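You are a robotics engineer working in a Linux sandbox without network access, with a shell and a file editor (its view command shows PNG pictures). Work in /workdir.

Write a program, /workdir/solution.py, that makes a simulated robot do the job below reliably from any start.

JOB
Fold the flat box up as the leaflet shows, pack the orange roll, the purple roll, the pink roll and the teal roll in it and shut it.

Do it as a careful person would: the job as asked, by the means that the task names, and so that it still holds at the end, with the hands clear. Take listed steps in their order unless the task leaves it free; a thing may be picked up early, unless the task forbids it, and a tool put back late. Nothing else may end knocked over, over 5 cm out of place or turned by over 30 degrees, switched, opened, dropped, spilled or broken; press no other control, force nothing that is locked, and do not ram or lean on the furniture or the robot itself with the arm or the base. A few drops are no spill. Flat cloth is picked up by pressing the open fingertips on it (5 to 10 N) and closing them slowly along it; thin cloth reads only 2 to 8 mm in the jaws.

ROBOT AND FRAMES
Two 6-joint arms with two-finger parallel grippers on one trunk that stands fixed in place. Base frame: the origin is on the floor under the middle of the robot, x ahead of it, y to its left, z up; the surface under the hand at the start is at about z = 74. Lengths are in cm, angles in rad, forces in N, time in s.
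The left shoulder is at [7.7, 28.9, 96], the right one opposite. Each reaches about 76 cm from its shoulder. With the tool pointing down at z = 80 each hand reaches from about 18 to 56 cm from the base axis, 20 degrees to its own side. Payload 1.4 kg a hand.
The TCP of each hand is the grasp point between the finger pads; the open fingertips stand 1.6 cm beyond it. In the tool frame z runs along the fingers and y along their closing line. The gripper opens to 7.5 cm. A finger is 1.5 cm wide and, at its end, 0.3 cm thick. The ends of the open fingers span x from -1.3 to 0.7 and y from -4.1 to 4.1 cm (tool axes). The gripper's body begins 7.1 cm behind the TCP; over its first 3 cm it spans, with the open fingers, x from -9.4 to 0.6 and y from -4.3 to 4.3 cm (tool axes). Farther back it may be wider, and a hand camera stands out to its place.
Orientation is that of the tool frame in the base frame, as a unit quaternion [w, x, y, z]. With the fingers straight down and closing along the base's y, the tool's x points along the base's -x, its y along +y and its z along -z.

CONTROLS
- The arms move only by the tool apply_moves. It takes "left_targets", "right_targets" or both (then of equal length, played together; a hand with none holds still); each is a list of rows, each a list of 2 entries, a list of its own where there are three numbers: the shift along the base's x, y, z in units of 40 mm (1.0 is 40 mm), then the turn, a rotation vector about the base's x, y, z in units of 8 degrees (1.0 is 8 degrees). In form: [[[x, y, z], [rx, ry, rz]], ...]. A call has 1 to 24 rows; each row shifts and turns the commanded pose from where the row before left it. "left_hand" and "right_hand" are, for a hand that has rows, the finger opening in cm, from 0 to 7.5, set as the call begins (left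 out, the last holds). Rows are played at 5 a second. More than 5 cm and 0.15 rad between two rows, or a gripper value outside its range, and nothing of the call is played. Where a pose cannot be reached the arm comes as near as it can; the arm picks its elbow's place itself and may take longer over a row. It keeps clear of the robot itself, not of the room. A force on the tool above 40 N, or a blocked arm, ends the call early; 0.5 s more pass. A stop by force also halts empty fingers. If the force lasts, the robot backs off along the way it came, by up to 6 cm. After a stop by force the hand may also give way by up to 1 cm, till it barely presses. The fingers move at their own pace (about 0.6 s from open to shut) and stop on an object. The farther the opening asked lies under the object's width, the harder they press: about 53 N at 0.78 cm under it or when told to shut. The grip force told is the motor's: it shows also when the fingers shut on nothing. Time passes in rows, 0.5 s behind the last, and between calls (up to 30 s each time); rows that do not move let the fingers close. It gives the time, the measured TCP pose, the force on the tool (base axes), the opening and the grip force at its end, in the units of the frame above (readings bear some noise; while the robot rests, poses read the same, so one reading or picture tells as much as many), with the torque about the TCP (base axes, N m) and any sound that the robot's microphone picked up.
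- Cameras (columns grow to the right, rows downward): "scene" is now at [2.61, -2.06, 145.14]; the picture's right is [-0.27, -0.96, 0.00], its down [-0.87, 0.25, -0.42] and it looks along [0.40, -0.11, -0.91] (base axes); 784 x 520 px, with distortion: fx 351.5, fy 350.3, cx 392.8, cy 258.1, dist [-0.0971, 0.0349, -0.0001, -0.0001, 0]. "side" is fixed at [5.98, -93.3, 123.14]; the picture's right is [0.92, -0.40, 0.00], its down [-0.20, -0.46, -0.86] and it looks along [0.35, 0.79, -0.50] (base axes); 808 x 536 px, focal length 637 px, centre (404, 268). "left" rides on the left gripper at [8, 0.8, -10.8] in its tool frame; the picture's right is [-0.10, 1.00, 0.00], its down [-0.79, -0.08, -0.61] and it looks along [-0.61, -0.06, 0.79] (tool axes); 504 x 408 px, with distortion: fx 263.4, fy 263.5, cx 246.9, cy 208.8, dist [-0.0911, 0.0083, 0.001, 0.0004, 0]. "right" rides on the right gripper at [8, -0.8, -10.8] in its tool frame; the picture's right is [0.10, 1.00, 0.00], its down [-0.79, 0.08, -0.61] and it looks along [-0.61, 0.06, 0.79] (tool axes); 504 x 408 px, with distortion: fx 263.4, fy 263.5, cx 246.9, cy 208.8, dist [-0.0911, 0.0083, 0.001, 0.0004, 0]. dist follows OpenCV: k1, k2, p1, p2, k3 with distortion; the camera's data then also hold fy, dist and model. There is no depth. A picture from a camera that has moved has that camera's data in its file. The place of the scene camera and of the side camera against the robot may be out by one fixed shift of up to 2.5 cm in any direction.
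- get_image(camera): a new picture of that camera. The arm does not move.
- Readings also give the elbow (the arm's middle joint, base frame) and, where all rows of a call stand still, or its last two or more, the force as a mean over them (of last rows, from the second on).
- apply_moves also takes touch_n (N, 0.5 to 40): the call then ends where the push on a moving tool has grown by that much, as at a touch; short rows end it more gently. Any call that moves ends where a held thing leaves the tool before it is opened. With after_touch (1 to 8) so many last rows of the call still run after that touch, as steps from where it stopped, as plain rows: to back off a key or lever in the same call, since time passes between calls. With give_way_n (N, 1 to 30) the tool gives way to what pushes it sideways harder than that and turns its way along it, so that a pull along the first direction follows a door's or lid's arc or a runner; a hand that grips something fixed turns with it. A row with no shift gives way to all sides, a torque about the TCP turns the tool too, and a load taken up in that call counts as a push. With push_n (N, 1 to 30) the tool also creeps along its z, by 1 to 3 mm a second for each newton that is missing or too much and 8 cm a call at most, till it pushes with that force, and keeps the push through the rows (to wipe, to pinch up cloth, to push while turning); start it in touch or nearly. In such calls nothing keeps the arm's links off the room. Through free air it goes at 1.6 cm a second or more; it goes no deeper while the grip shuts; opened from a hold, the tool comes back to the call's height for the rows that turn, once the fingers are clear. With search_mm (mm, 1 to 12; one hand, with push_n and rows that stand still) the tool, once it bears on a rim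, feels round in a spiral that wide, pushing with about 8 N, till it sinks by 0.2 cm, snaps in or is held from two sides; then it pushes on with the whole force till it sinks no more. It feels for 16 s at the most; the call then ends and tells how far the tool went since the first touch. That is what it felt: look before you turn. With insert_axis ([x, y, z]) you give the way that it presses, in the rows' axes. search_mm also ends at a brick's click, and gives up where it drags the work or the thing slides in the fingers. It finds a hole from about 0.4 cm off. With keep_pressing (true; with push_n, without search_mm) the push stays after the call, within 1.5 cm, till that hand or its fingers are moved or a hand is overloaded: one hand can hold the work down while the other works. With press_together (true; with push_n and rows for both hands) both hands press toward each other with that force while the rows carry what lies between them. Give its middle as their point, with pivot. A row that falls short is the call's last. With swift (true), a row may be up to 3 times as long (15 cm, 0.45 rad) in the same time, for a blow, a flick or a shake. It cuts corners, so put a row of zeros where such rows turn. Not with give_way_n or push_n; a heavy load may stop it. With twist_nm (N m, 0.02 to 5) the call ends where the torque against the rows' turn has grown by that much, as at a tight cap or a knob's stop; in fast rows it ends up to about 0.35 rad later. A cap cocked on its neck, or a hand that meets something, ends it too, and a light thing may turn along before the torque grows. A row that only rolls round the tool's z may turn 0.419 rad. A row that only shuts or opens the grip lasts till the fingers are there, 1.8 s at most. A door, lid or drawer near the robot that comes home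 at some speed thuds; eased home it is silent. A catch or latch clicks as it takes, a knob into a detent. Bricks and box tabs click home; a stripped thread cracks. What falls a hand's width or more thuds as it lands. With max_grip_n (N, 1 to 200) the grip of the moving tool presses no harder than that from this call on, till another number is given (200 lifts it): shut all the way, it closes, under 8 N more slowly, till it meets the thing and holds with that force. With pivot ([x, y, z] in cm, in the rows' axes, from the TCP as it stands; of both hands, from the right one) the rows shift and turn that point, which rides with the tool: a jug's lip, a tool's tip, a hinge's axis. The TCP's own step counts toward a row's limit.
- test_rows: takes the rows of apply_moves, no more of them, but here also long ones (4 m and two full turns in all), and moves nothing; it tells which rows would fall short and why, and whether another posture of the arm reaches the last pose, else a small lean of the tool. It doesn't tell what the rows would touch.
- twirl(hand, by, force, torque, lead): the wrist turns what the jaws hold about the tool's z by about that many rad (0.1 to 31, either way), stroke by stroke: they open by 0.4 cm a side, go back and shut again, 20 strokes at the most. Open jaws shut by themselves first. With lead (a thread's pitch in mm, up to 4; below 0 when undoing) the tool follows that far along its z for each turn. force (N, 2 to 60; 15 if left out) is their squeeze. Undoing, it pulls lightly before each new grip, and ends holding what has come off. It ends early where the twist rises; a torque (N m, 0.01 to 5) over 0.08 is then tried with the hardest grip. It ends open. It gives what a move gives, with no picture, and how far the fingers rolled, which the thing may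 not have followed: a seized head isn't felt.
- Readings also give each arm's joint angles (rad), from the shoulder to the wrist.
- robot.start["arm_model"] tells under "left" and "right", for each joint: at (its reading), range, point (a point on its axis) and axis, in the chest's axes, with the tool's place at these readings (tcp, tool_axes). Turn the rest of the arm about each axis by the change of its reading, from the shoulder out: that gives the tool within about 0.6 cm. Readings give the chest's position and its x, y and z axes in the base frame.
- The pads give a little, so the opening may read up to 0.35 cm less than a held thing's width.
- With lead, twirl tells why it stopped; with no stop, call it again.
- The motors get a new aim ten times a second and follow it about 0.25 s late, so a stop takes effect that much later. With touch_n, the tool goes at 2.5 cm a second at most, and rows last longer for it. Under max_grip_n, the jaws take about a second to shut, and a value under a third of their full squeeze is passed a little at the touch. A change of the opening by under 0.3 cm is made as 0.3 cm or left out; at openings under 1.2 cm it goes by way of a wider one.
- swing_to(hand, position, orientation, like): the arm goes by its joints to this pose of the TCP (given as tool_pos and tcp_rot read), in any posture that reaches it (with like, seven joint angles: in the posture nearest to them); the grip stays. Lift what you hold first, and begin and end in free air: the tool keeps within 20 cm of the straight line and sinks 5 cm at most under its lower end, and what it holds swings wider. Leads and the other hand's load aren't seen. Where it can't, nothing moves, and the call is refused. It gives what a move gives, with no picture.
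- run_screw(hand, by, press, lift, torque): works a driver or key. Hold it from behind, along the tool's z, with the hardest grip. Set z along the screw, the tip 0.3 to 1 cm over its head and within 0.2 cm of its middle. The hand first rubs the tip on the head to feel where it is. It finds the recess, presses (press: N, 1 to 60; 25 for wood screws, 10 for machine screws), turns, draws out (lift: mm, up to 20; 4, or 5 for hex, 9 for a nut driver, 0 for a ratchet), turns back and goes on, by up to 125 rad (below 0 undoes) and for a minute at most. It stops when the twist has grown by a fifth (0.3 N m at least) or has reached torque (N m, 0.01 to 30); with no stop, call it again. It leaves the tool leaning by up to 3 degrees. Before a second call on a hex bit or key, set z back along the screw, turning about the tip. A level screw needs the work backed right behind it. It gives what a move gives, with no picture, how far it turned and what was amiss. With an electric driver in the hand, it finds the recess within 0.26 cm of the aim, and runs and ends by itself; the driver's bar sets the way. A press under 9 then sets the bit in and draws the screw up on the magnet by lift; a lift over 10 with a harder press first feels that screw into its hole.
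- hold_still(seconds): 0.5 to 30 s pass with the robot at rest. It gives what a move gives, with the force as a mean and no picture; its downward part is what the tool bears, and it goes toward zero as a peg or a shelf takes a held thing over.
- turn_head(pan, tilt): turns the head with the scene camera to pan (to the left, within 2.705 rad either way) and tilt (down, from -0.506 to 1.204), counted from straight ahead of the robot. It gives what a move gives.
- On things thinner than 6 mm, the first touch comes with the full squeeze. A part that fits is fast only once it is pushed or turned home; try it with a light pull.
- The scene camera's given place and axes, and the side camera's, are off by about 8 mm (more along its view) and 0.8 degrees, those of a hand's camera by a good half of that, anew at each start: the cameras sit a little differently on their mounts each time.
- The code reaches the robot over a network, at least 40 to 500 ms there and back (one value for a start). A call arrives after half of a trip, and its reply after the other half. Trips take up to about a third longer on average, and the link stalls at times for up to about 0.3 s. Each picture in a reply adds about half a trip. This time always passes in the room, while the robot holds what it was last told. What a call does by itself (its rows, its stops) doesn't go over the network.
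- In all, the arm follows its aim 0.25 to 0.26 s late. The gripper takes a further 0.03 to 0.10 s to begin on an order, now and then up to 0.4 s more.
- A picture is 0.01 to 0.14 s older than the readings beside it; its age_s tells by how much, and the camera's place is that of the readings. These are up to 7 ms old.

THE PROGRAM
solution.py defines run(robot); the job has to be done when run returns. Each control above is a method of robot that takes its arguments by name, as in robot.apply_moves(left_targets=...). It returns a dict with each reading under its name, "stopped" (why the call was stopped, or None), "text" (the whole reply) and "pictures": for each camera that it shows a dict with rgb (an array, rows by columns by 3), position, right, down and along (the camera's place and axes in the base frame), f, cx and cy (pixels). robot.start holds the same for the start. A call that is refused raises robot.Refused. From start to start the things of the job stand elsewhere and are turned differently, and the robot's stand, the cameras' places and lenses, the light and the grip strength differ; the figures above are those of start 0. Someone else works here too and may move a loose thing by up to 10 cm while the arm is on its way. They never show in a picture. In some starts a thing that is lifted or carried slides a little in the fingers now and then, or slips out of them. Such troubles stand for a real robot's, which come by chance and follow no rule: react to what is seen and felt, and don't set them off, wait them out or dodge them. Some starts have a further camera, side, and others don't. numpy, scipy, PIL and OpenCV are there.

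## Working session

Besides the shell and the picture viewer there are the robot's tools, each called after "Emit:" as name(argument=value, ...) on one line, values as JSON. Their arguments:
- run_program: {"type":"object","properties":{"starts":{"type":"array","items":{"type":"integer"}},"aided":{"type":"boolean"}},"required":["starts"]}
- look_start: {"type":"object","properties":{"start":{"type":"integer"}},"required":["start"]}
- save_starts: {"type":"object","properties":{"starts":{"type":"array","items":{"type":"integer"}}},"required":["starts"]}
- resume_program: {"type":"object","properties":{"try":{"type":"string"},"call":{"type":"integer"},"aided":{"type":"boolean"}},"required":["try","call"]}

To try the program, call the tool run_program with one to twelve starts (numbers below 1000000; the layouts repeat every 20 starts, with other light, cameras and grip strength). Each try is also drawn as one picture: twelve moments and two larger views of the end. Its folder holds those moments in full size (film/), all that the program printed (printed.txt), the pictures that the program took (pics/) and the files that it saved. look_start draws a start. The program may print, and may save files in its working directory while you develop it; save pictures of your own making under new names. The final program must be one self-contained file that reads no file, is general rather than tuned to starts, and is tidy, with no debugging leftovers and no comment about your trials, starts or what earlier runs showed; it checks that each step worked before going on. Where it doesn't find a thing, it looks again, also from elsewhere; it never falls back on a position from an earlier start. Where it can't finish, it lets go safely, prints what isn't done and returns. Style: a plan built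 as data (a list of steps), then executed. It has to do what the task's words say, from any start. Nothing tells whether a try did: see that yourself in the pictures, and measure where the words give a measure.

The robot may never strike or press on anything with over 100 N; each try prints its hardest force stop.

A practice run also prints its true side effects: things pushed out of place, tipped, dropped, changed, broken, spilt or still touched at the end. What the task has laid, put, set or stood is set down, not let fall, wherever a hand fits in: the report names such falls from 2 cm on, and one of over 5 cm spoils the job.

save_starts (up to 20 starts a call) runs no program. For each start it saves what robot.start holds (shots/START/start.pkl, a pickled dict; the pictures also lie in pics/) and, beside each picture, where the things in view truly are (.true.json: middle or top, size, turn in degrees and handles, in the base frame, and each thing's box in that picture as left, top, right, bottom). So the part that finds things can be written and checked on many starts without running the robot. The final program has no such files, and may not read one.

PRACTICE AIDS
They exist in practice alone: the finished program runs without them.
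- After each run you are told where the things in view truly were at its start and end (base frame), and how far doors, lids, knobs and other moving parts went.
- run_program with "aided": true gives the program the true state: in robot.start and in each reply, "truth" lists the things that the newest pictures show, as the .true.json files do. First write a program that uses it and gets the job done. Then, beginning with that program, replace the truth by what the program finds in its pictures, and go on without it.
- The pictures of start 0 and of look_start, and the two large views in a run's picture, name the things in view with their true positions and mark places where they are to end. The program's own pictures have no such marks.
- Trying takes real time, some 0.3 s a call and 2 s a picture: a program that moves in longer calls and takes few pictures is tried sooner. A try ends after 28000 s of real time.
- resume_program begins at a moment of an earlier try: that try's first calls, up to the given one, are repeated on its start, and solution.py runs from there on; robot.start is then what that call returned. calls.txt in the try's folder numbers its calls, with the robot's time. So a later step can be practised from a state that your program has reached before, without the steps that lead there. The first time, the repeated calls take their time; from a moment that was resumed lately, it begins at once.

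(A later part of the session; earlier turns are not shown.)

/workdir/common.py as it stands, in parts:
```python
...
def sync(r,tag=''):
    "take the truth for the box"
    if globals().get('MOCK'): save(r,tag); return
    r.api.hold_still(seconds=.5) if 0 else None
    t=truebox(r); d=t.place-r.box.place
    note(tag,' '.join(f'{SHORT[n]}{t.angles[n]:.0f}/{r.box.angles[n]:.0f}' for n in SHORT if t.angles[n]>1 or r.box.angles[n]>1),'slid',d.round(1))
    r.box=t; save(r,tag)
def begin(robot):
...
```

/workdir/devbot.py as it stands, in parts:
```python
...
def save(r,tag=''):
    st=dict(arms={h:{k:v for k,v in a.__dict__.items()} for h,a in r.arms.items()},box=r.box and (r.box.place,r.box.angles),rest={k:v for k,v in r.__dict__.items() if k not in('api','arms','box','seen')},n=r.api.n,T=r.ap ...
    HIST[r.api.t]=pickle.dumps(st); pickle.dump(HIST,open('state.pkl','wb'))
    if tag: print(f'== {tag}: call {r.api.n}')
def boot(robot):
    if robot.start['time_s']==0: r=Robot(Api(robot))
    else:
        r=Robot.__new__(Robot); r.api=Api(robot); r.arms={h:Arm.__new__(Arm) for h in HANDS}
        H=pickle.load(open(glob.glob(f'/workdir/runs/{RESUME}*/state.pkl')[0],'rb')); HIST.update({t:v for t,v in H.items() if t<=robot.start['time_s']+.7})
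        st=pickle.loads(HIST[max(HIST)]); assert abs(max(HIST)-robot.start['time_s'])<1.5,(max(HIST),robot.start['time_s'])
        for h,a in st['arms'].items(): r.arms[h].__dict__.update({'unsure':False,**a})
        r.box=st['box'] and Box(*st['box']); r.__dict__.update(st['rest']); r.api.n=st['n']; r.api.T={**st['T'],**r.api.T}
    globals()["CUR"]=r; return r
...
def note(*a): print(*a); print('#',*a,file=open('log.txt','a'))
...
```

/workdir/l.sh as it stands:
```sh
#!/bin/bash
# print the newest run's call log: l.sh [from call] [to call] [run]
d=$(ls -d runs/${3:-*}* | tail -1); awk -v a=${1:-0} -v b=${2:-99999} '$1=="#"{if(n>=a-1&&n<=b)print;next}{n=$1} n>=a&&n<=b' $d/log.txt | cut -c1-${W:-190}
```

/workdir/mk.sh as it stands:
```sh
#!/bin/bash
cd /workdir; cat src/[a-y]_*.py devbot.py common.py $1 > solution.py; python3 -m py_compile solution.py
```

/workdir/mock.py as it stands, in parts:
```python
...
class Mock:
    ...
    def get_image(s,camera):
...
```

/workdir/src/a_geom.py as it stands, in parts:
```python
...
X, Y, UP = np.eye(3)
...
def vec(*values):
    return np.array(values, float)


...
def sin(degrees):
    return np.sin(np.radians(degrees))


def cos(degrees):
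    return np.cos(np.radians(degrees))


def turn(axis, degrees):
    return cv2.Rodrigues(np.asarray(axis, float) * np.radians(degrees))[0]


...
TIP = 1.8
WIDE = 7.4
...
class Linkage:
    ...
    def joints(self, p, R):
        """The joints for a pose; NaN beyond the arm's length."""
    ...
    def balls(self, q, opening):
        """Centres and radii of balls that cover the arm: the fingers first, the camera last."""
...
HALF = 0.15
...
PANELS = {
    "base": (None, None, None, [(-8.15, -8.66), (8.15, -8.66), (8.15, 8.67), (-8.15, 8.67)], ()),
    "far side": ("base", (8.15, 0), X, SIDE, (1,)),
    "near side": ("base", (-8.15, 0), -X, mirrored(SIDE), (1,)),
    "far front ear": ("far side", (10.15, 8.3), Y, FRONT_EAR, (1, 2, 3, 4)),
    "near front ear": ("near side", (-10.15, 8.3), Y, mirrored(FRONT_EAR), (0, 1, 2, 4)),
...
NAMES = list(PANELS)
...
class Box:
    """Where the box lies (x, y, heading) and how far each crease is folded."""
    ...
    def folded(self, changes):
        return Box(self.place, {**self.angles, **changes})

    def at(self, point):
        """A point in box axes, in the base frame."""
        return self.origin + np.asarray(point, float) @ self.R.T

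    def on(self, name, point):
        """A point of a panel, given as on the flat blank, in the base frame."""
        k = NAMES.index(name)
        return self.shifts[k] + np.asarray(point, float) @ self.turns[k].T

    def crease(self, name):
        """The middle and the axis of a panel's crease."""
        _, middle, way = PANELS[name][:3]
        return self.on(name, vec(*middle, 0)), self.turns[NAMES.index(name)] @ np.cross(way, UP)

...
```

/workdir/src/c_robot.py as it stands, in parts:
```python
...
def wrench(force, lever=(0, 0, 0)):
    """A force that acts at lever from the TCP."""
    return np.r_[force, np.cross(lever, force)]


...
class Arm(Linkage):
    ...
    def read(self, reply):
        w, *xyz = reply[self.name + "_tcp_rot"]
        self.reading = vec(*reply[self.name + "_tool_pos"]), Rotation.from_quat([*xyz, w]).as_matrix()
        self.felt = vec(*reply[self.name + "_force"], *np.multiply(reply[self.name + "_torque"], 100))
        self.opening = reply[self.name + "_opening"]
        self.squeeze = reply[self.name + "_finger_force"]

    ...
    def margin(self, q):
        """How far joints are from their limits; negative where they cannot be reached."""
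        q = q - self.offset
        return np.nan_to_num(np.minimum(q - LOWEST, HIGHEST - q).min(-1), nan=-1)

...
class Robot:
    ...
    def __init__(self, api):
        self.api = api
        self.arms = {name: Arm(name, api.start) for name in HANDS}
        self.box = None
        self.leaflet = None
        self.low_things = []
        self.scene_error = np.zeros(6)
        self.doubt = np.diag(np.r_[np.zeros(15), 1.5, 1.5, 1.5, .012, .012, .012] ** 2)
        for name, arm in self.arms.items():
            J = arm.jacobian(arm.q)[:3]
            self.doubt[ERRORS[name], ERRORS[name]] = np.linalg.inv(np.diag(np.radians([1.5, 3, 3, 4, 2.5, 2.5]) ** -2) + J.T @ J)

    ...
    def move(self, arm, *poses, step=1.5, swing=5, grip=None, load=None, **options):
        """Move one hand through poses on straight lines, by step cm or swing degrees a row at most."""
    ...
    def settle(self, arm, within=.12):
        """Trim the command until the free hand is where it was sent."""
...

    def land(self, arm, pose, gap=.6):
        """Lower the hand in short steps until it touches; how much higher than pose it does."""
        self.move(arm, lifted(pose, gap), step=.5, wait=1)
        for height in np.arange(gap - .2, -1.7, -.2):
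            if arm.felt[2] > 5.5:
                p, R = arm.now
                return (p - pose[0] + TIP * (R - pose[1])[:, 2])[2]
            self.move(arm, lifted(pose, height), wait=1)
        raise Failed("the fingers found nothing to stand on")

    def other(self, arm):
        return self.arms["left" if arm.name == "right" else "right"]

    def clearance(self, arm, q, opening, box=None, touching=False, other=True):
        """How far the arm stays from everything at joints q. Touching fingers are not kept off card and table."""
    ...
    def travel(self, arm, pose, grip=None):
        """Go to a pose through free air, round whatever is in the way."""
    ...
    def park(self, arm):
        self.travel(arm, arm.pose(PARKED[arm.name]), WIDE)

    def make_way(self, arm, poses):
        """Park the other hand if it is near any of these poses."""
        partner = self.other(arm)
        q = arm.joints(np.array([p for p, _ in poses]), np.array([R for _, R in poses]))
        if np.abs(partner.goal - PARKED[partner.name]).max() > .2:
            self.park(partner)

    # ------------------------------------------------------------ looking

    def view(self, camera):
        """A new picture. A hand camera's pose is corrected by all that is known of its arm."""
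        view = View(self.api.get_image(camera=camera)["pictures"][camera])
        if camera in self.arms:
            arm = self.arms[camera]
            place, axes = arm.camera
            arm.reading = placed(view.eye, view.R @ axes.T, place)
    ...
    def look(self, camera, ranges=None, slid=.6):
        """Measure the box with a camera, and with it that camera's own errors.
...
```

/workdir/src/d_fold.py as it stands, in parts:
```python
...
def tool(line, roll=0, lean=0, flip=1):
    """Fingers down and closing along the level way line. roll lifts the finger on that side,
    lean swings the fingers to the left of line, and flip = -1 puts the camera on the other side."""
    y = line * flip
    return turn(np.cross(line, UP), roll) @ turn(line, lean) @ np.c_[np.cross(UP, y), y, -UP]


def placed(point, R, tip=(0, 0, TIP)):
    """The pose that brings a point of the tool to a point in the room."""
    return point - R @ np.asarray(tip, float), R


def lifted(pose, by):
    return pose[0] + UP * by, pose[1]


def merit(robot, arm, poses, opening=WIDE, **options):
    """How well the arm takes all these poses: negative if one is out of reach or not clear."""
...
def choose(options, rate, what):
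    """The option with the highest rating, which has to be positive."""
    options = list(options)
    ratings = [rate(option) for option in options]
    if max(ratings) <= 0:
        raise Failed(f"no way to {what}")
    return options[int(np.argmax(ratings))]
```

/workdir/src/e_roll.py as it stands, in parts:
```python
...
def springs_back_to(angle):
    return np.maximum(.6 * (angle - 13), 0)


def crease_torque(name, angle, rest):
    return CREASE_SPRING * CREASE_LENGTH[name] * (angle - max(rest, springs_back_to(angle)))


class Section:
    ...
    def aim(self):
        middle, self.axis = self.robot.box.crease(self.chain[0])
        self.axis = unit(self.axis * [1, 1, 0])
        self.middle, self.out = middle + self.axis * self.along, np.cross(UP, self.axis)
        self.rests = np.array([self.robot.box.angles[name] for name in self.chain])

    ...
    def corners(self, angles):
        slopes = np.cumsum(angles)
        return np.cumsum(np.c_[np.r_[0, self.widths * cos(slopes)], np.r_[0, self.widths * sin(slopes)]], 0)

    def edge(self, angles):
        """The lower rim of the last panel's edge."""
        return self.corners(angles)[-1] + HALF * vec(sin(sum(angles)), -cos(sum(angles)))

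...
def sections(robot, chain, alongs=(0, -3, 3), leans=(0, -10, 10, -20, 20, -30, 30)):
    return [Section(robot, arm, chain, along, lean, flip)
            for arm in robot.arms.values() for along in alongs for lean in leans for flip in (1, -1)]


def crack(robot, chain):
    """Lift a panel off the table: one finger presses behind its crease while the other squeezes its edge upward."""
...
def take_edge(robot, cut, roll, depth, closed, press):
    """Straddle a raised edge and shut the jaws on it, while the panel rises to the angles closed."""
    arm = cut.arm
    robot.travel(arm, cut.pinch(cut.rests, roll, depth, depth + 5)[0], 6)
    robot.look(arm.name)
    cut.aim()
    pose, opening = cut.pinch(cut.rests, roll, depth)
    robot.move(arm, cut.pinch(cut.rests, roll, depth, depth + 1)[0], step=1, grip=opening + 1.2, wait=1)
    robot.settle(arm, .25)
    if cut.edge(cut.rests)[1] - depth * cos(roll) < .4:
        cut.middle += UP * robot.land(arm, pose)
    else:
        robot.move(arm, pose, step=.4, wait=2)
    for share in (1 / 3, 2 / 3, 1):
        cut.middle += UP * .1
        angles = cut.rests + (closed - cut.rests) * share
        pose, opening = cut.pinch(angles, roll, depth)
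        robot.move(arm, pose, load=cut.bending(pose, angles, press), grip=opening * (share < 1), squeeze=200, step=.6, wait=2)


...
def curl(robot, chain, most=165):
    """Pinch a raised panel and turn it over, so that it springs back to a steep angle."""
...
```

```bash
cd /workdir; ./l.sh 42 200
```

```text
42 travel:714 R17 e0.0,0.0,-0.1 r0,0,0 F3,2,0 T-2,3,6 o6.0g0 | ns16 B37.2,-15.0,-8.0
44 take_edge:959 R6 e-0.2,0.0,0.0 r0,0,0 F-1,0,2 T-6,4,-6 o3.6g0 | 
45 land:643 R5 e-0.1,-0.2,0.0 r0,0,0 F-1,-1,3 T-3,2,-6 o3.6g0 | 
46 land:648 R2 e0.0,0.0,0.1 r0,0,0 F-2,-2,5 T-1,4,-1 o3.6g0 | 
47 land:648 R2 e0.0,0.0,0.4 r0,0,0 F-3,-3,10 T-8,14,1 o3.6g0 | 
48 take_edge:969 R5 e-0.8,-1.0,-0.8 r-2,2,1 F0,0,-2 T1,-14,5 o1.4g6 | ns24 B36.8,-15.6,-7.0
49 take_edge:969 R4 e-0.9,-0.7,-0.9 r-2,2,0 F-1,1,-1 T14,-27,2 o0.8g25 | ns40 B37.1,-15.5,-8.0
50 take_edge:969 R4 e-1.4,-1.1,-1.2 r-2,3,1 F-1,2,-2 T13,-26,-6 o0.8g24 | ns41 B37.4,-15.9,-7.0
51 steer:978 R4 e0.3,-0.8,-0.7 r-2,-1,-1 F-2,0,2 T0,-30,-5 o0.8g23 | fs1 ns54 B39.3,-16.3,-9.0
52 steer:978 R4 e0.6,-0.6,-0.3 r-2,-2,0 F-2,-1,6 T-20,-28,-7 o0.7g23 | ns72 B39.7,-16.1,-10.0
53 steer:978 R4 e0.8,-0.4,0.5 r-1,-2,0 F-1,-1,11 T-22,-28,14 o0.7g22 | ns90
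54 steer:978 R6 e0.5,0.1,1.2 r0,0,-2 F0,-1,10 T-6,-7,2 o0.6g17 | ns114 B38.6,-15.7,-12.0
55 steer:978 R4 e-0.7,-0.5,0.0 r-1,1,0 F3,0,0 T-4,-9,-3 o0.2g59 | ns128 B36.0,-15.5,-9.0
56 steer:978 R4 e-0.7,-0.3,-0.2 r-1,1,0 F2,1,0 T-6,-6,2 o0.2g60 | ns113
57 steer:978 R4 e-0.9,-0.5,-0.2 r-1,2,0 F2,0,1 T-2,6,1 o0.2g59 | ns97 B36.1,-15.6,-8.0
58 steer:978 R5 e-0.5,-0.5,-0.2 r-1,1,0 F2,2,0 T-4,8,3 o0.2g59 | ns80 B36.8,-15.6,-8.0
59 curl:1009 R4 e0.1,-0.1,0.1 r0,0,0 F2,1,0 T0,9,1 o3.0g0 | ns68 B36.9,-15.6,-9.0
60 curl:1010 R5 e0.5,0.3,0.2 r1,-1,0 F-1,0,-2 T6,-2,5 o4.0g0 | 
# grip fs1/0 ns68/79 slid [-0.8 -1.  -2.4]
# curl ['near side'] right 0 -20 -1 (np.float64(0.0), np.float64(55.0)) 2.2
61 travel:714 R24 e-3.0,1.6,6.8 r-1,-31,70 F0,1,1 T-12,1,1 o6.0g0 | 
62 travel:714 R14 e0.0,-0.1,-0.1 r0,0,0 F0,0,1 T-2,0,4 o6.0g0 | 
64 take_edge:959 R6 e-0.1,-0.1,-0.1 r0,0,0 F0,1,1 T-5,0,-6 o2.4g0 | 
65 take_edge:964 R11 e-0.1,-0.1,0.0 r0,0,0 F1,1,2 T-7,-1,-3 o2.4g0 | 
66 take_edge:969 R3 e-0.3,-0.3,-0.2 r-1,1,0 F-2,0,0 T8,-4,-2 o0.8g2 | ns76 B36.2,-15.6,-8.0
67 take_edge:969 R3 e-0.6,-0.5,-0.4 r-2,1,0 F0,2,-1 T3,-5,-4 o0.6g1 | ns83 B35.9,-15.7,-9.0
68 take_edge:969 R3 e-0.8,-0.6,-0.5 r-2,1,0 F-1,1,0 T13,-5,1 o0.2g59 | ns91 B35.8,-15.8,-8.0
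69 steer:978 R4 e0.4,-0.3,-0.4 r-1,-1,0 F-2,0,5 T-16,-11,4 o0.2g59 | ns106 B37.2,-15.7,-9.0
70 steer:978 R4 e0.4,-0.3,-0.1 r-1,-1,1 F-1,0,8 T-29,-8,17 o0.2g58 | ns125
71 steer:978 R6 e0.5,-0.3,0.3 r-1,-1,1 F-1,-1,10 T-39,-44,6 o0.2g59 | ns141 nfe-8 nbe-8
72 steer:978 R4 e-0.7,-0.4,-0.1 r-1,2,0 F2,0,0 T2,-7,-3 o0.2g59 | ns127 nfe-1 nbe-1 B36.0,-15.9,-10.0
73 steer:978 R4 e-0.9,-0.5,-0.3 r-1,2,0 F2,-1,-2 T3,-4,-3 o0.2g59 | ns109 B35.8,-15.9,-9.0
74 steer:978 R5 e-0.6,-0.5,-0.5 r-1,1,0 F3,0,-2 T-1,4,4 o0.2g60 | ns91
75 curl:1009 R4 e-0.5,-0.4,-0.4 r-1,1,0 F1,1,-1 T-1,4,4 o3.0g0 | ns76
76 curl:1010 R6 e0.5,-0.1,0.0 r0,-1,0 F0,0,-2 T0,-2,0 o4.0g0 |  B36.5,-16.0,-10.0
# grip fs1/0 ns76/79 slid [-0.5 -0.8 -3.1]
# crack ['far side'] right 0 0 -1
77 travel:714 R24 e-2.9,-0.7,0.5 r1,0,-21 F-4,-2,0 T8,-3,-6 o7.4g0 | 
78 travel:714 R5 e-0.2,-0.2,0.1 r0,0,0 F-4,-2,-1 T6,-1,-4 o7.4g0 | 
80 crack:928 R7 e-0.1,-0.1,0.0 r0,0,0 F0,-1,2 T1,6,-7 o7.4g0 | 
81 land:643 R3 e0.0,-0.1,0.1 r0,0,0 F0,0,2 T0,7,-2 o7.4g0 | 
82 land:648 R2 e0.0,-0.1,0.1 r0,0,0 F0,-1,2 T4,9,-4 o7.4g0 | 
83 land:648 R2 e-0.1,-0.1,0.0 r0,0,0 F0,0,1 T1,5,-2 o7.4g0 | 
84 land:648 R2 e0.0,-0.1,0.1 r0,0,0 F1,0,2 T0,6,-6 o7.4g0 | 
85 land:648 R2 e-0.1,-0.1,0.3 r0,0,0 F0,-1,3 T6,3,0 o7.4g0 | 
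86 land:648 R2 e-0.1,-0.1,0.4 r0,0,0 F-1,-1,4 T1,-6,-1 o7.4g0 | 
87 land:648 R2 e-0.1,-0.1,0.6 r0,0,0 F-2,0,4 T3,-7,-5 o7.4g0 | 
88 land:648 R2 e-0.1,-0.1,0.8 r-1,0,0 F-2,-1,5 T2,-9,-1 o7.4g0 | 
89 land:648 R2 e0.0,-0.1,1.0 r-1,0,0 F-1,-1,7 T5,-15,2 o7.4g0 | 
90 crack:932 R4 e0.3,0.0,0.0 r0,-1,0 F2,2,0 T3,-3,3 o6.5g0 | 
91 crack:934 R4 e0.6,0.1,0.1 r0,-2,0 F2,1,9 T6,-35,5 o6.5g0 | 
92 crack:934 R4 e0.6,0.2,0.5 r0,-2,0 F2,2,22 T0,73,-2 o6.5g0 | 
93 crack:935 R4 e0.6,0.2,0.6 r0,-2,0 F5,1,22 T-2,65,-13 o6.4g12 | 
94 crack:941 R3 e0.5,0.2,0.4 r1,-1,0 F5,2,21 T4,86,8 o6.4g10 | fs10
95 crack:941 R3 e0.6,0.1,0.4 r1,-1,0 F6,0,22 T4,78,11 o6.3g14 | fs20
96 crack:941 R3 e0.6,0.1,0.4 r0,-2,0 F5,0,21 T3,58,13 o6.2g14 | fs31
97 crack:941 R3 e0.6,0.1,0.1 r1,-2,0 F6,1,15 T-5,28,14 o5.0g6 | fs34 B35.9,-15.9,-9.0
98 crack:941 R3 e0.2,0.2,-0.3 r1,-1,0 F5,1,16 T-6,-15,8 o3.2g0 | fs16 B35.1,-15.8,-8.0
99 crack:945 R3 e-0.2,0.1,-0.3 r0,1,0 F-3,0,16 T10,13,-7 o3.7g0 | 
100 crack:946 R4 e0.1,0.0,-0.5 r0,0,0 F-2,0,0 T-1,-5,-5 o4.6g0 | 
101 crack:947 R4 e0.2,0.1,-0.1 r1,0,0 F4,0,-2 T4,-2,7 o4.6g0 | 
# grip fs16/14 ns76/73 slid [-1.9 -0.1 -0.5]
# curl ['far side'] right 0 0 -1 (np.float64(-10.0), np.float64(60.0)) 1.1
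102 travel:714 R14 e-0.3,-0.1,0.2 r0,0,0 F-6,-2,0 T-6,-5,-4 o6.0g0 | 
104 take_edge:959 R5 e-0.4,-0.2,-0.1 r0,1,0 F-2,-1,1 T-4,3,-1 o4.3g0 | 
105 settle:639 R2 e-0.2,-0.1,-0.1 r0,0,0 F-4,-2,1 T-5,1,-1 o4.3g0 | 
106 settle:639 R2 e0.5,0.3,0.2 r1,-1,0 F-2,-1,1 T-7,2,-5 o4.3g0 | 
107 settle:639 R2 e-0.1,-0.1,-0.2 r0,0,0 F0,0,1 T-2,0,1 o4.3g0 | 
108 land:643 R5 e0.4,0.2,0.2 r1,-1,0 F0,0,2 T-4,2,0 o4.3g0 | 
109 land:648 R2 e0.3,0.2,0.1 r1,-1,0 F0,0,1 T-2,5,3 o4.3g0 | 
110 land:648 R2 e0.2,0.2,0.1 r1,0,0 F-1,0,1 T-1,1,2 o4.3g0 | 
111 land:648 R2 e0.3,0.2,0.2 r1,-1,0 F1,-1,2 T-4,2,4 o4.3g0 | 
112 land:648 R2 e0.3,0.2,0.3 r1,-1,0 F1,-1,4 T1,-5,1 o4.3g0 | 
113 land:648 R2 e0.3,0.2,0.4 r1,-1,0 F0,0,5 T1,-14,8 o4.3g0 | 
114 land:648 R2 e0.4,0.2,0.6 r1,-1,0 F0,-1,6 T1,-11,5 o4.3g0 | 
115 take_edge:969 R6 e0.8,0.4,-0.5 r1,-2,0 F-2,0,-1 T-5,7,1 o1.6g8 | fs26
116 take_edge:969 R5 e1.3,0.5,-0.9 r1,-3,0 F6,3,1 T4,22,3 o1.0g21 | fs40
117 take_edge:969 R5 e0.5,0.4,-0.3 r1,-2,0 F3,2,4 T2,20,19 o0.2g59 | fs78
118 steer:978 R4 e0.3,0.3,-0.3 r1,0,1 F3,2,2 T5,22,12 o0.2g59 | fs96
119 steer:978 R4 e0.1,0.3,-0.3 r1,0,0 F2,2,2 T-1,13,5 o0.2g59 | fs114 B34.9,-15.7,-9.0
120 steer:978 R4 e-0.3,0.1,-0.3 r0,1,0 F-2,1,6 T8,10,8 o0.2g59 | fs132 B34.6,-15.8,-8.0
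121 steer:978 R6 e0.0,0.0,0.2 r0,0,0 F0,1,6 T-9,32,-20 o0.3g59 | fs141 ffe-9 fbe-9 B34.7,-15.8,-9.0
122 steer:978 R4 e1.4,0.8,1.3 r1,-5,-1 F1,1,-2 T-8,5,0 o0.2g59 | fs131 ffe-1 fbe-3 bw3 B36.5,-15.1,-9.0
123 steer:978 R4 e1.6,0.7,1.0 r1,-4,-1 F-2,-1,2 T-6,5,-5 o0.2g59 | fs116 fbe-1 bw2 B36.8,-15.1,-9.0
124 steer:978 R4 e1.2,0.6,0.3 r1,-3,0 F-3,-1,-1 T-4,-1,-3 o0.2g59 | fs101 B36.4,-15.2,-9.0
125 steer:978 R5 e0.3,0.2,-0.1 r0,-1,0 F-5,-2,0 T-1,-6,-5 o0.2g59 | fs84 bw0 B35.5,-15.4,-9.0
126 curl:1009 R4 e0.2,0.2,0.0 r0,0,0 F-4,-1,1 T-3,-4,0 o3.0g0 | fs76 B35.4,-15.4,-8.0
127 curl:1010 R5 e0.4,0.3,-0.1 r1,-1,0 F0,1,-1 T0,-4,-4 o4.0g0 | 
# grip fs76/82 ns76/74 slid [-0.1  0.3 -1.4]
```

```bash
cd /workdir; cat > src/f_twist.py <<'E'


# ---------------------------------------------------------------- folding a raised panel, with the other hand holding the box

def joints_of(arm, poses):
    return arm.joints(np.array([p for p, _ in poses]), np.array([R for _, R in poses]))


def pinched(box, name, point, way, flip, back=0):
    """The hand with its fingertips round a point of a panel, pointing along way (both as on the flat blank)."""
    R = box.turns[NAMES.index(name)] @ np.c_[np.cross(UP * flip, way), UP * flip, way]
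    return placed(box.on(name, point), R, (0, 0, TIP + back))


def brace_options(robot, arm, spots, partner):
    """Rated poses for pressing the shut fingers on one of these spots, clear of the partner's joints."""
    box, options = robot.box, []
    for spot in spots:
        for heading in range(0, 360, 30):
            line = turn(UP, heading) @ X
            for roll, lean in ((0, 0), (20, 0), (35, 0), (0, -20), (0, -40), (0, 20), (25, -25), (-20, 0), (-35, 0), (-25, -25)):
                options.append((placed(box.at((*spot, 2 * HALF)), tool(line, roll, lean)), np.hypot(roll, lean)))
    poses = [pose for pose, _ in options]
    q = np.array([joints_of(arm, [lifted(pose, by) for pose in poses]) for by in (0, 5)])
    ratings = np.minimum(arm.margin(q).min(0) * 10 - .6, 2)
    for i in np.flatnonzero(ratings > 0):
        ratings[i] = min(ratings[i], robot.clearance(arm, q[:, i], 0, touching=True, other=partner).min())
    return [(rating + 1 - slant / 50 if rating > 0 else rating, pose) for rating, (pose, slant) in zip(ratings, options)]


def brace(robot, arm, spots, partner, press=10):
    """Hold the box down with one hand while the other one goes through the joints partner."""
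    if robot.bracing is arm and robot.clearance(arm, arm.goal, 0, touching=True, other=partner) > 0:
        return
    let_go(robot)
    _, pose = choose(brace_options(robot, arm, spots, partner), lambda option: option[0], "hold the box")
    note("brace", arm.name, ((pose[0] + TIP * pose[1][:, 2] - robot.box.origin) @ robot.box.R).round(1), (pose[1][:, 2] @ robot.box.R).round(1))
    robot.make_way(arm, [pose, lifted(pose, 6)])
    robot.travel(arm, lifted(pose, 5), 0)
    pose = lifted(pose, robot.land(arm, pose))
    robot.move(arm, pose, load=wrench(-UP * press, TIP * pose[1][:, 2]), wait=3)
    robot.bracing = arm


def let_go(robot):
    arm, robot.bracing = robot.bracing, None
    if arm:
        robot.move(arm, wait=2)
        robot.move(arm, lifted(arm.pose(arm.goal), 5), step=1.2)


def twist(robot, name, grips, most, spots):
    """Pinch a panel at one of the grips (point, way, flip, cost) and turn it over its crease."""
    rest = robot.box.angles[name]
    angles = np.linspace(rest, most, 13)
    boxes = [robot.box.folded({name: angle}) for angle in angles]

    def poses(grip, boxes):
        return [pinched(boxes[0], name, *grip[:3], 6)] + [pinched(box, name, *grip[:3]) for box in boxes]

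    def rate(option):
        arm, grip = option
        room = merit(robot, arm, poses(grip, boxes), 2, other=False)
        return room if room < 0 else min(room, 1.5) + 3 - grip[3] - (robot.bracing is arm)

    arm, grip = choose([(arm, grip) for arm in robot.arms.values() for grip in grips], rate, f"turn the {name}")
    note("twist", name, arm.name, grip)
    brace(robot, robot.other(arm), spots, joints_of(arm, poses(grip, boxes[::3])))
    robot.travel(arm, poses(grip, boxes)[0], 5)
    robot.look(arm.name)
    box = robot.box
    robot.move(arm, pinched(box, name, *grip[:3], 3), step=1, grip=4, wait=1)
    robot.settle(arm, .3)
    robot.move(arm, pinched(box, name, *grip[:3]), step=.7, wait=1)
    robot.move(arm, grip=0, squeeze=200, wait=4)
    axis = box.crease(name)[1]
    for part in np.split(angles[1:], 4):
        robot.move(arm, *[pinched(box.folded({name: angle}), name, *grip[:3]) for angle in part], swing=7,
                   load=np.r_[0, 0, 0, axis * crease_torque(name, part[-1], rest)], wait=2 * (part[-1] == most))
    rest = max(rest, springs_back_to(most))
    robot.move(arm, *[pinched(box.folded({name: angle}), name, *grip[:3]) for angle in np.linspace(most, rest, 6)[1:]], swing=7, wait=1)
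    robot.box = box.folded({name: rest})
    robot.move(arm, grip=2, wait=3)
    robot.move(arm, pinched(robot.box, name, *grip[:3], 6), step=1.2)


def fold_ear(robot, name):
    side, end = np.sign(PANELS[name][1])
    grips = []
    for slant in (0, -15, 15, -30, 30):
        way = vec(-side * cos(slant), end * sin(slant), 0)
        for flip in (1, -1):
            roomy = np.cross(UP * flip, way)[1] * end < 0
            grips.append((vec(side * (10.2 if roomy else 10.5), end * (10.7 if roomy else 11.4), 0), way, flip, abs(slant) / 20 + (not roomy)))
    twist(robot, name, grips, 150, [(0, -5 * end), (-4 * side, -6 * end), (0, -11 * end)])
E
python3 - <<'E'
s=open('/workdir/src/c_robot.py').read()
s=s.replace("        self.leaflet = None\n","        self.leaflet = None\n        self.bracing = None\n")
a=s.index('    def make_way'); b=s.index('    # ------------------------------------------------------------ looking')
s=s[:a]+'''    def make_way(self, arm, poses):
        """Park the other hand if it is near any of these poses."""
        partner = self.other(arm)
        q = arm.joints(np.array([p for p, _ in poses]), np.array([R for _, R in poses]))
        centres = [each.balls(joints, WIDE)[0].reshape(-1, 3) for each, joints in ((arm, q), (partner, partner.goal))]
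        if np.nanmin(np.linalg.norm(centres[0][:, None] - centres[1], axis=-1)) < 18:
            self.park(partner)

'''+s[b:]
open('/workdir/src/c_robot.py','w').write(s)
s=open('/workdir/devbot.py').read()
s=s.replace("if k not in('api','arms','box','seen')},","if k not in('api','arms','box','seen','bracing')},bracing=r.bracing and r.bracing.name,")
s=s.replace("r.api.n=st['n'];","r.bracing=r.arms.get(st.get('bracing')); r.api.n=st['n'];")
open('/workdir/devbot.py','w').write(s)
s=open('/workdir/src/e_roll.py').read()
s=s.replace("grip=opening * (share < 1)","grip=opening * (opening > 1.2)")
open('/workdir/src/e_roll.py','w').write(s)
E
cat > e23.py <<'E'
RESUME="042"
def run(robot):
    r,R,L=begin(robot)
    for name in ('far back ear','near back ear','near front ear','far front ear'):
        fold_ear(r,name); sync(r,'ear')
E
./mk.sh e23.py; time python3 mock.py 18 127
```

```text
twist far back ear right (array([ 10.5, -11.4,   0. ]), array([-1., -0.,  0.]), 1, 1.0)Traceback (most recent call last):
  File "/workdir/mock.py", line 56, in <module>
    G['run'](m)
    ~~~~~~~~^^^
  File "solution.py", line 1225, in run
    fold_ear(r,name); sync(r,'ear')
    ~~~~~~~~^^^^^^^^
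  File "solution.py", line 1109, in fold_ear
    twist(robot, name, grips, 150, [(0, -5 * end), (-4 * side, -6 * end), (0, -11 * end)])
    ~~~~~^^^^^^^^^^^^^^^^^^^^^^^^^^^^^^^^^^^^^^^^^^^^^^^^^^^^^^^^^^^^^^^^^^^^^^^^^^^^^^^^^
  File "solution.py", line 1082, in twist
    brace(robot, robot.other(arm), spots, joints_of(arm, poses(grip, boxes[::3])))
    ~~~~~^^^^^^^^^^^^^^^^^^^^^^^^^^^^^^^^^^^^^^^^^^^^^^^^^^^^^^^^^^^^^^^^^^^^^^^^^
  File "solution.py", line 1050, in brace
    _, pose = choose(brace_options(robot, arm, spots, partner), lambda option: option[0], "hold the box")
                     ~~~~~~~~~~~~~^^^^^^^^^^^^^^^^^^^^^^^^^^^^
  File "solution.py", line 1041, in brace_options
    ratings[i] = min(ratings[i], robot.clearance(arm, q[:, i], 0, touching=True, other=partner).min())
                                 ~~~~~~~~~~~~~~~^^^^^^^^^^^^^^^^^^^^^^^^^^^^^^^^^^^^^^^^^^^^^^^
  File "solution.py", line 673, in clearance
    if other:
       ^^^^^
ValueError: The truth value of an array with more than one element is ambiguous. Use a.any() or a.all()

real	0m0.678s
user	0m0.676s
sys	0m0.084s
```

```bash
cd /workdir; sed -i 's/^        if other:$/        if other is not False:/' src/c_robot.py; ./mk.sh e23.py; time python3 mock.py 18 127
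```

```text
twist far back ear right (array([ 10.5, -11.4,   0. ]), array([-1., -0.,  0.]), 1, 1.0)
brace left [-0.  11.   0.3] [ 0.  0. -1.]
== ear: call 148Traceback (most recent call last):
  File "/workdir/mock.py", line 56, in <module>
    G['run'](m)
    ~~~~~~~~^^^
  File "solution.py", line 1225, in run
    fold_ear(r,name); sync(r,'ear')
    ~~~~~~~~^^^^^^^^
  File "solution.py", line 1109, in fold_ear
    twist(robot, name, grips, 150, [(0, -5 * end), (-4 * side, -6 * end), (0, -11 * end)])
    ~~~~~^^^^^^^^^^^^^^^^^^^^^^^^^^^^^^^^^^^^^^^^^^^^^^^^^^^^^^^^^^^^^^^^^^^^^^^^^^^^^^^^^
  File "solution.py", line 1080, in twist
    arm, grip = choose([(arm, grip) for arm in robot.arms.values() for grip in grips], rate, f"turn the {name}")
                ~~~~~~^^^^^^^^^^^^^^^^^^^^^^^^^^^^^^^^^^^^^^^^^^^^^^^^^^^^^^^^^^^^^^^^^^^^^^^^^^^^^^^^^^^^^^^^^^
  File "solution.py", line 812, in choose
    raise Failed(f"no way to {what}")
sol.Failed: no way to turn the near back ear

real	0m2.312s
user	0m3.319s
sys	0m0.314s
```

```bash
cd /workdir; cat > e24.py <<'E'
RESUME="042"
def run(robot):
    r,R,L=begin(robot); b0=r.box
    for place in ((35.4,-15.4,-8),(38,-15,0),(38,-24,0),(34,-20,0),(34,-20,15)):
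      out=f'{place}'
      for name in ('far back ear','near back ear','near front ear','far front ear'):
        side,end=np.sign(PANELS[name][1]); out+=f'\n   {name}:'
        for sa in (76,90):
          r.box=Box(place,{**b0.angles,'far side':sa,'near side':sa}); boxes=[r.box.folded({name:a}) for a in np.linspace(0,150,7)]
          for arm in (L,R):
            best=(-99,)
            for slant in (0,-15,15,-30,30):
              way=vec(-side*cos(slant),end*sin(slant),0)
              for flip in (1,-1):
                P=[pinched(b,name,vec(side*10.2,end*10.9,0),way,flip) for b in boxes]; q=joints_of(arm,P)
                m=arm.margin(q).min()*10-.4 if np.abs(np.diff(q[:,5])).max()<2.5 else -9; c=r.clearance(arm,q,2,touching=True,other=False).min()
                best=max(best,(min(m,c,1.5)-abs(slant)/100,slant,flip,m,c))
            out+=f' {sa}{arm.name[0]} '+('-' if len(best)<2 or best[3]<-5 else '%d,%d m%.1f c%.1f'%best[1:])+';'
      print(out)
E
./mk.sh e24.py; time python3 mock.py 18 127
```

```text
(35.4, -15.4, -8)
   far back ear: 76l -; 76r 0,1 m3.5 c5.3; 90l -; 90r 0,1 m7.2 c5.3;
   near back ear: 76l -; 76r -30,1 m1.9 c0.1; 90l -; 90r 0,1 m2.7 c2.4;
   near front ear: 76l -15,-1 m-2.2 c4.3; 76r -15,-1 m2.8 c4.4; 90l 0,-1 m-2.5 c4.2; 90r 0,-1 m2.1 c4.2;
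   far front ear: 76l -; 76r 0,-1 m-1.1 c5.3; 90l -; 90r 15,-1 m-1.0 c3.6;
(38, -15, 0)
   far back ear: 76l -; 76r 0,1 m1.8 c4.6; 90l -; 90r 0,1 m6.2 c5.3;
   near back ear: 76l -; 76r -15,1 m3.2 c4.8; 90l -; 90r 0,1 m4.5 c5.3;
   near front ear: 76l 0,-1 m-4.9 c1.3; 76r -15,-1 m4.9 c4.8; 90l 0,-1 m-3.9 c5.3; 90r 0,-1 m4.0 c5.3;
   far front ear: 76l -; 76r -; 90l -; 90r 0,-1 m-0.5 c5.3;
(38, -24, 0)
   far back ear: 76l -; 76r 0,1 m1.9 c4.5; 90l -; 90r 0,1 m4.5 c5.3;
   near back ear: 76l -; 76r -15,1 m5.2 c4.7; 90l -; 90r 0,1 m6.3 c5.3;
   near front ear: 76l -; 76r -15,-1 m5.7 c4.8; 90l -; 90r 0,-1 m6.7 c5.3;
   far front ear: 76l -; 76r 0,-1 m1.0 c4.7; 90l -; 90r 0,-1 m1.4 c5.3;
(34, -20, 0)
   far back ear: 76l -; 76r 0,1 m3.5 c5.3; 90l -; 90r 0,1 m5.6 c5.3;
   near back ear: 76l -; 76r -30,1 m4.8 c1.2; 90l -; 90r 0,1 m4.3 c2.2;
   near front ear: 76l -; 76r -30,-1 m3.5 c1.6; 90l -; 90r 0,-1 m4.8 c2.2;
   far front ear: 76l -; 76r 0,-1 m0.7 c5.3; 90l -; 90r 15,-1 m1.1 c3.6;
(34, -20, 15)
   far back ear: 76l -; 76r 0,1 m2.8 c5.3; 90l -; 90r 0,1 m3.5 c5.3;
   near back ear: 76l -; 76r -15,1 m4.9 c4.3; 90l -; 90r 0,1 m6.1 c4.0;
   near front ear: 76l -; 76r 15,-1 m3.2 c-2.7; 90l -; 90r 0,-1 m6.3 c-0.4;
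   far front ear: 76l -; 76r 0,-1 m2.4 c5.3; 90l -; 90r 0,-1 m2.1 c5.3;
real	0m1.685s
user	0m1.824s
sys	0m0.055s
```

```bash
cd /workdir; python3 - <<'E'
s=open('/workdir/src/f_twist.py').read()
a=s.index('def twist(')
s=s[:a]+'''def twist(robot, name, grips, held, most, spots):
    """Pinch a panel at one of the grips (point, way, flip, cost) and turn it over its crease.

    held gives the angles at which the creases that carry the panel are kept meanwhile.
    """
    rest = robot.box.angles[name]
    angles = np.arange(most, rest - 1, -7.5)[::-1]
    boxes = [robot.box.folded({**held, name: angle}) for angle in angles]
    spans = {}

    def astride(box, grip, R, back):
        return placed(box.on(name, grip[0]), R, (0, 0, TIP + back))

    def rate(option):
        arm, grip = option
        poses = [pinched(box, name, *grip[:3]) for box in boxes]
        q = joints_of(arm, poses + [astride(robot.box, grip, R, 6) for _, R in poses[:5]])
        room = np.minimum(arm.margin(q) * 10 - .6, robot.clearance(arm, q, 3, touching=True, other=False) - .5)
        starts = np.flatnonzero(np.minimum(room[:5], room[len(poses):]) > 0)
        if not len(starts):
            return -1
        first = starts[0]
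        last = first + np.argmax(np.r_[room[first:len(poses)], -1] < 0) - 1
        spans[id(option)] = first, last
        return angles[last] - rest - 20 - 2 * first - 5 * grip[3] - 8 * (robot.bracing is arm)

    option = choose([(arm, grip) for arm in robot.arms.values() for grip in grips], rate, f"turn the {name}")
    (arm, grip), (first, last) = option, spans[id(option)]
    angles, poses = angles[first:last + 1], [pinched(box, name, *grip[:3]) for box in boxes[first:last + 1]]
    note("twist", name, arm.name, *grip, angles[[0, -1]])
    above = astride(robot.box, grip, poses[0][1], 6)
    brace(robot, robot.other(arm), spots, joints_of(arm, [above, lifted(poses[-1], 5)] + poses[::4]))
    robot.travel(arm, above, 5.5)
    robot.look(arm.name)
    box = robot.box
    poses = [pinched(box.folded({**held, name: angle}), name, *grip[:3]) for angle in angles]
    robot.move(arm, astride(box, grip, poses[0][1], 3), step=1, wait=1)
    robot.settle(arm, .3)
    robot.move(arm, astride(box, grip, poses[0][1], 0), step=.7, wait=1)
    robot.move(arm, poses[0], step=.5, grip=0, squeeze=200, wait=4)
    axis = box.folded(held).crease(name)[1]
    for i in range(1, len(poses), 5):
        end = min(i + 5, len(poses))
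        robot.move(arm, *poses[i:end], swing=8, load=np.r_[0, 0, 0, axis * crease_torque(name, angles[end - 1], rest)],
                   wait=2 * (end == len(poses)))
    robot.box = box.folded({name: max(rest, springs_back_to(angles[-1]))})
    back = [pose for pose, angle in zip(poses, angles) if angle >= robot.box.angles[name]][::-1]
    robot.move(arm, *back, astride(robot.box, grip, back[-1][1], 0), swing=8, wait=1)
    robot.move(arm, grip=3, wait=3)
    robot.move(arm, astride(robot.box, grip, back[-1][1], 6), step=1.2)


def fold_ear(robot, name):
    side, end = np.sign(PANELS[name][1])
    grips = []
    for slant in (0, -15, 15, -30, 30):
        way = vec(-side * cos(slant), end * sin(slant), 0)
        for flip in (1, -1):
            roomy = np.cross(UP * flip, way)[1] * end < 0
            grips.append((vec(side * (10.2 if roomy else 10.5), end * (10.7 if roomy else 11.4), 0), way, flip, abs(slant) / 10 + (not roomy)))
    twist(robot, name, grips, {PANELS[name][0]: 90}, 150, [(0, -5 * end), (-4 * side, -6 * end), (0, -11 * end)])
'''
open('/workdir/src/f_twist.py','w').write(s)
E
./mk.sh e23.py; time python3 mock.py 18 127
```

```text
twist far back ear right [ 10.5 -11.4   0. ] [-1. -0.  0.] 1 1.0 [  0. 150.]
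brace left [-0.  11.   0.3] [-0.1 -0.3 -0.9]
== ear: call 149
twist near back ear right [-10.2 -10.7   0. ] [ 1. -0.  0.] 1 0.0 [  0. 150.]
== ear: call 161
twist near front ear right [-10.2  10.7   0. ] [1. 0. 0.] -1 0.0 [  0. 150.]Traceback (most recent call last):
  File "/workdir/mock.py", line 56, in <module>
    G['run'](m)
    ~~~~~~~~^^^
  File "solution.py", line 1242, in run
    fold_ear(r,name); sync(r,'ear')
    ~~~~~~~~^^^^^^^^
  File "solution.py", line 1126, in fold_ear
    twist(robot, name, grips, {PANELS[name][0]: 90}, 150, [(0, -5 * end), (-4 * side, -6 * end), (0, -11 * end)])
    ~~~~~^^^^^^^^^^^^^^^^^^^^^^^^^^^^^^^^^^^^^^^^^^^^^^^^^^^^^^^^^^^^^^^^^^^^^^^^^^^^^^^^^^^^^^^^^^^^^^^^^^^^^^^^
  File "solution.py", line 1097, in twist
    brace(robot, robot.other(arm), spots, joints_of(arm, [above, lifted(poses[-1], 5)] + poses[::4]))
    ~~~~~^^^^^^^^^^^^^^^^^^^^^^^^^^^^^^^^^^^^^^^^^^^^^^^^^^^^^^^^^^^^^^^^^^^^^^^^^^^^^^^^^^^^^^^^^^^^
  File "solution.py", line 1050, in brace
    _, pose = choose(brace_options(robot, arm, spots, partner), lambda option: option[0], "hold the box")
              ~~~~~~^^^^^^^^^^^^^^^^^^^^^^^^^^^^^^^^^^^^^^^^^^^^^^^^^^^^^^^^^^^^^^^^^^^^^^^^^^^^^^^^^^^^^
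  File "solution.py", line 812, in choose
    raise Failed(f"no way to {what}")
sol.Failed: no way to hold the box

real	0m3.486s
user	0m5.108s
sys	0m0.382s
```

```bash
cd /workdir; sed -i 's/150, \[(0, -5 \* end), (-4 \* side, -6 \* end), (0, -11 \* end)\])/150, [(-6 * side, 15), (-5 * side, 4), (-5 * side, -5), (-5 * side, -18)])/' src/f_twist.py;  ./mk.sh e23.py; time python3 mock.py 18 127
```

```text
twist far back ear right [ 10.5 -11.4   0. ] [-1. -0.  0.] 1 1.0 [  0. 150.]
brace left [-6.  15.   0.3] [ 0.  0. -1.]
== ear: call 148
twist near back ear right [-10.2 -10.7   0. ] [ 1. -0.  0.] 1 0.0 [  0. 150.]
== ear: call 160
twist near front ear right [-10.2  10.7   0. ] [1. 0. 0.] -1 0.0 [  0. 150.]
brace left [ 6.  15.   0.3] [-0.2 -0.5 -0.8]
== ear: call 180
twist far front ear right [10.5 11.4  0. ] [-1.  0.  0.] -1 1.0 [ 15. 150.]
brace left [-6.  15.   0.3] [ 0.4 -0.5 -0.8]
== ear: call 204
real	0m6.734s
user	0m9.863s
sys	0m0.832s
```

```bash
cd /workdir; cat > src/g_front.py <<'E'


FRONT = ["front wall", "wall top", "inner wall"]

# Rolling the front wall: the three creases' angles, the jaws' opening and the force (out, up) on the card.
ROLLING = [((45, 28, 27), 4.5, (-4.5, -1)), ((60, 30, 28), 4.5, (-5.5, -3)), ((75, 35, 31), 4.5, (-5.5, -6)),
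           ((87, 40, 35), 4.5, (-4.5, -8)), ((87, 50, 43), 4.5, (-3, -11)), ((84, 62, 54), 4.2, (-1, -13)),
           ((84, 70, 62), 3.0, (-1, -12)), ((86, 76, 68), 2.3, (-1, -10)), ((88, 82, 78), 1.6, (0, -7)), ((90, 90, 90), 1.0, (0, -3))]


def roll_front(robot):
    """Push the front wall up and over with one finger, catch it behind with the other, and squeeze the tabs home."""

    def fingertip(cut, angles):
        total = sum(angles)
        return cut.corners(angles)[2] + 2.6 * vec(cos(total), sin(total)) + HALF * vec(sin(total), -cos(total))

    def pose(cut, point, opening):
        return cut.pose(point, 0, -opening / 2 - .1 * (opening > 2))

    def poses(cut):
        outside = cut.edge(cut.rests) + vec(1.2, -1.3)
        return [pose(cut, outside + vec(0, 7), 4.5), pose(cut, outside, 4.5)] + [pose(cut, fingertip(cut, a), o) for a, o, _ in ROLLING]

    def rate(cut):
        room = cut.room(poses(cut), 4.5).min()
        return room if room < 0 else min(room, 1) + 3 * (cut.arm.name == "left") + 2 - abs(cut.lean) / 20 - abs(cut.along) / 10

    cut = choose(sections(robot, FRONT, (0, -1.5, 1.5)), rate, "roll the front wall")
    arm = cut.arm
    note("roll", arm.name, cut.along, cut.lean, cut.flip)
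    brace(robot, robot.other(arm), [(0, -6), (0, -11), (0, -17)], joints_of(arm, poses(cut)[::2]), 14)
    robot.travel(arm, poses(cut)[0], 4.5)
    robot.look(arm.name)
    cut.aim()
    robot.move(arm, poses(cut)[1], step=1, wait=1)
    robot.settle(arm, .3)
    for (angles, opening, force), goal in zip(ROLLING, poses(cut)[2:]):
        twist = 45 * (opening < 4)
        robot.move(arm, goal, step=.5, grip=opening, squeeze=200, load=cut.load(goal, (0, 0) if twist else fingertip(cut, angles), force, twist), wait=2)
        if not twist:
            robot.correct(arm)
            robot.move(arm, load=arm.load, wait=2)
    robot.move(arm, grip=0, load=arm.load, wait=5)
    robot.api.get_image(camera=arm.name)
    arm.trim *= 0
    robot.move(arm, wait=3)
    robot.move(arm, grip=3, wait=3)
    robot.move(arm, lifted(goal, 8), step=1.2)
    robot.box = robot.box.folded(dict.fromkeys(FRONT + ["far side", "near side", "far front ear", "near front ear"], 90))
E
python3 - <<'E'
s=open('/workdir/src/c_robot.py').read()
s=s.replace('''    def land(self''','''    def correct(self, arm):
        """Have the next moves push harder where a load has held the hand back."""
        arm.trim = np.clip(arm.trim + .7 * (arm.goal - arm.q), -.08, .08)

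    def land(self''')
open('/workdir/src/c_robot.py','w').write(s)
E
cat > e23.py <<'E'
RESUME="042"
def run(robot):
    r,R,L=begin(robot)
    for name in ('far back ear','near back ear','near front ear','far front ear'):
        if r.box.angles[name]<60: fold_ear(r,name); sync(r,'ear')
    let_go(r); save(r,'ears')
    for k in range(4):
        th=sum(r.box.angles[n] for n in FRONT)
        if th>50: break
        if th<11: crack(r,FRONT[1:])
        else: curl(r,FRONT,155)
        sync(r,'front')
    roll_front(r); sync(r,'rolled')
E
./mk.sh e23.py; time python3 mock.py 18 127
```

```text
twist far back ear right [ 10.5 -11.4   0. ] [-1. -0.  0.] 1 1.0 [  0. 150.]
brace left [-6.  15.   0.3] [ 0.  0. -1.]
== ear: call 148
twist near back ear right [-10.2 -10.7   0. ] [ 1. -0.  0.] 1 0.0 [  0. 150.]
== ear: call 160
twist near front ear right [-10.2  10.7   0. ] [1. 0. 0.] -1 0.0 [  0. 150.]
brace left [ 6.  15.   0.3] [-0.2 -0.5 -0.8]
== ear: call 180
twist far front ear right [10.5 11.4  0. ] [-1.  0.  0.] -1 1.0 [ 15. 150.]
brace left [-6.  15.   0.3] [ 0.4 -0.5 -0.8]
== ear: call 204
== ears: call 206
crack ['wall top', 'inner wall'] right 0 0 1
== front: call 227
crack ['wall top', 'inner wall'] right 0 0 1
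== front: call 246
crack ['wall top', 'inner wall'] right 0 0 1
== front: call 265
crack ['wall top', 'inner wall'] right 0 0 1
== front: call 284
roll left 0 0 1
brace right [  0.  -11.    0.3] [ 0.  0. -1.]
== rolled: call 314
real	0m14.152s
user	0m20.721s
sys	0m1.444s
```

```bash
cd /workdir; sed -i 's/^    roll_front(r); sync/    if th>50: roll_front(r); sync/' e23.py; ./mk.sh e23.py
```

```text
(no output)
```

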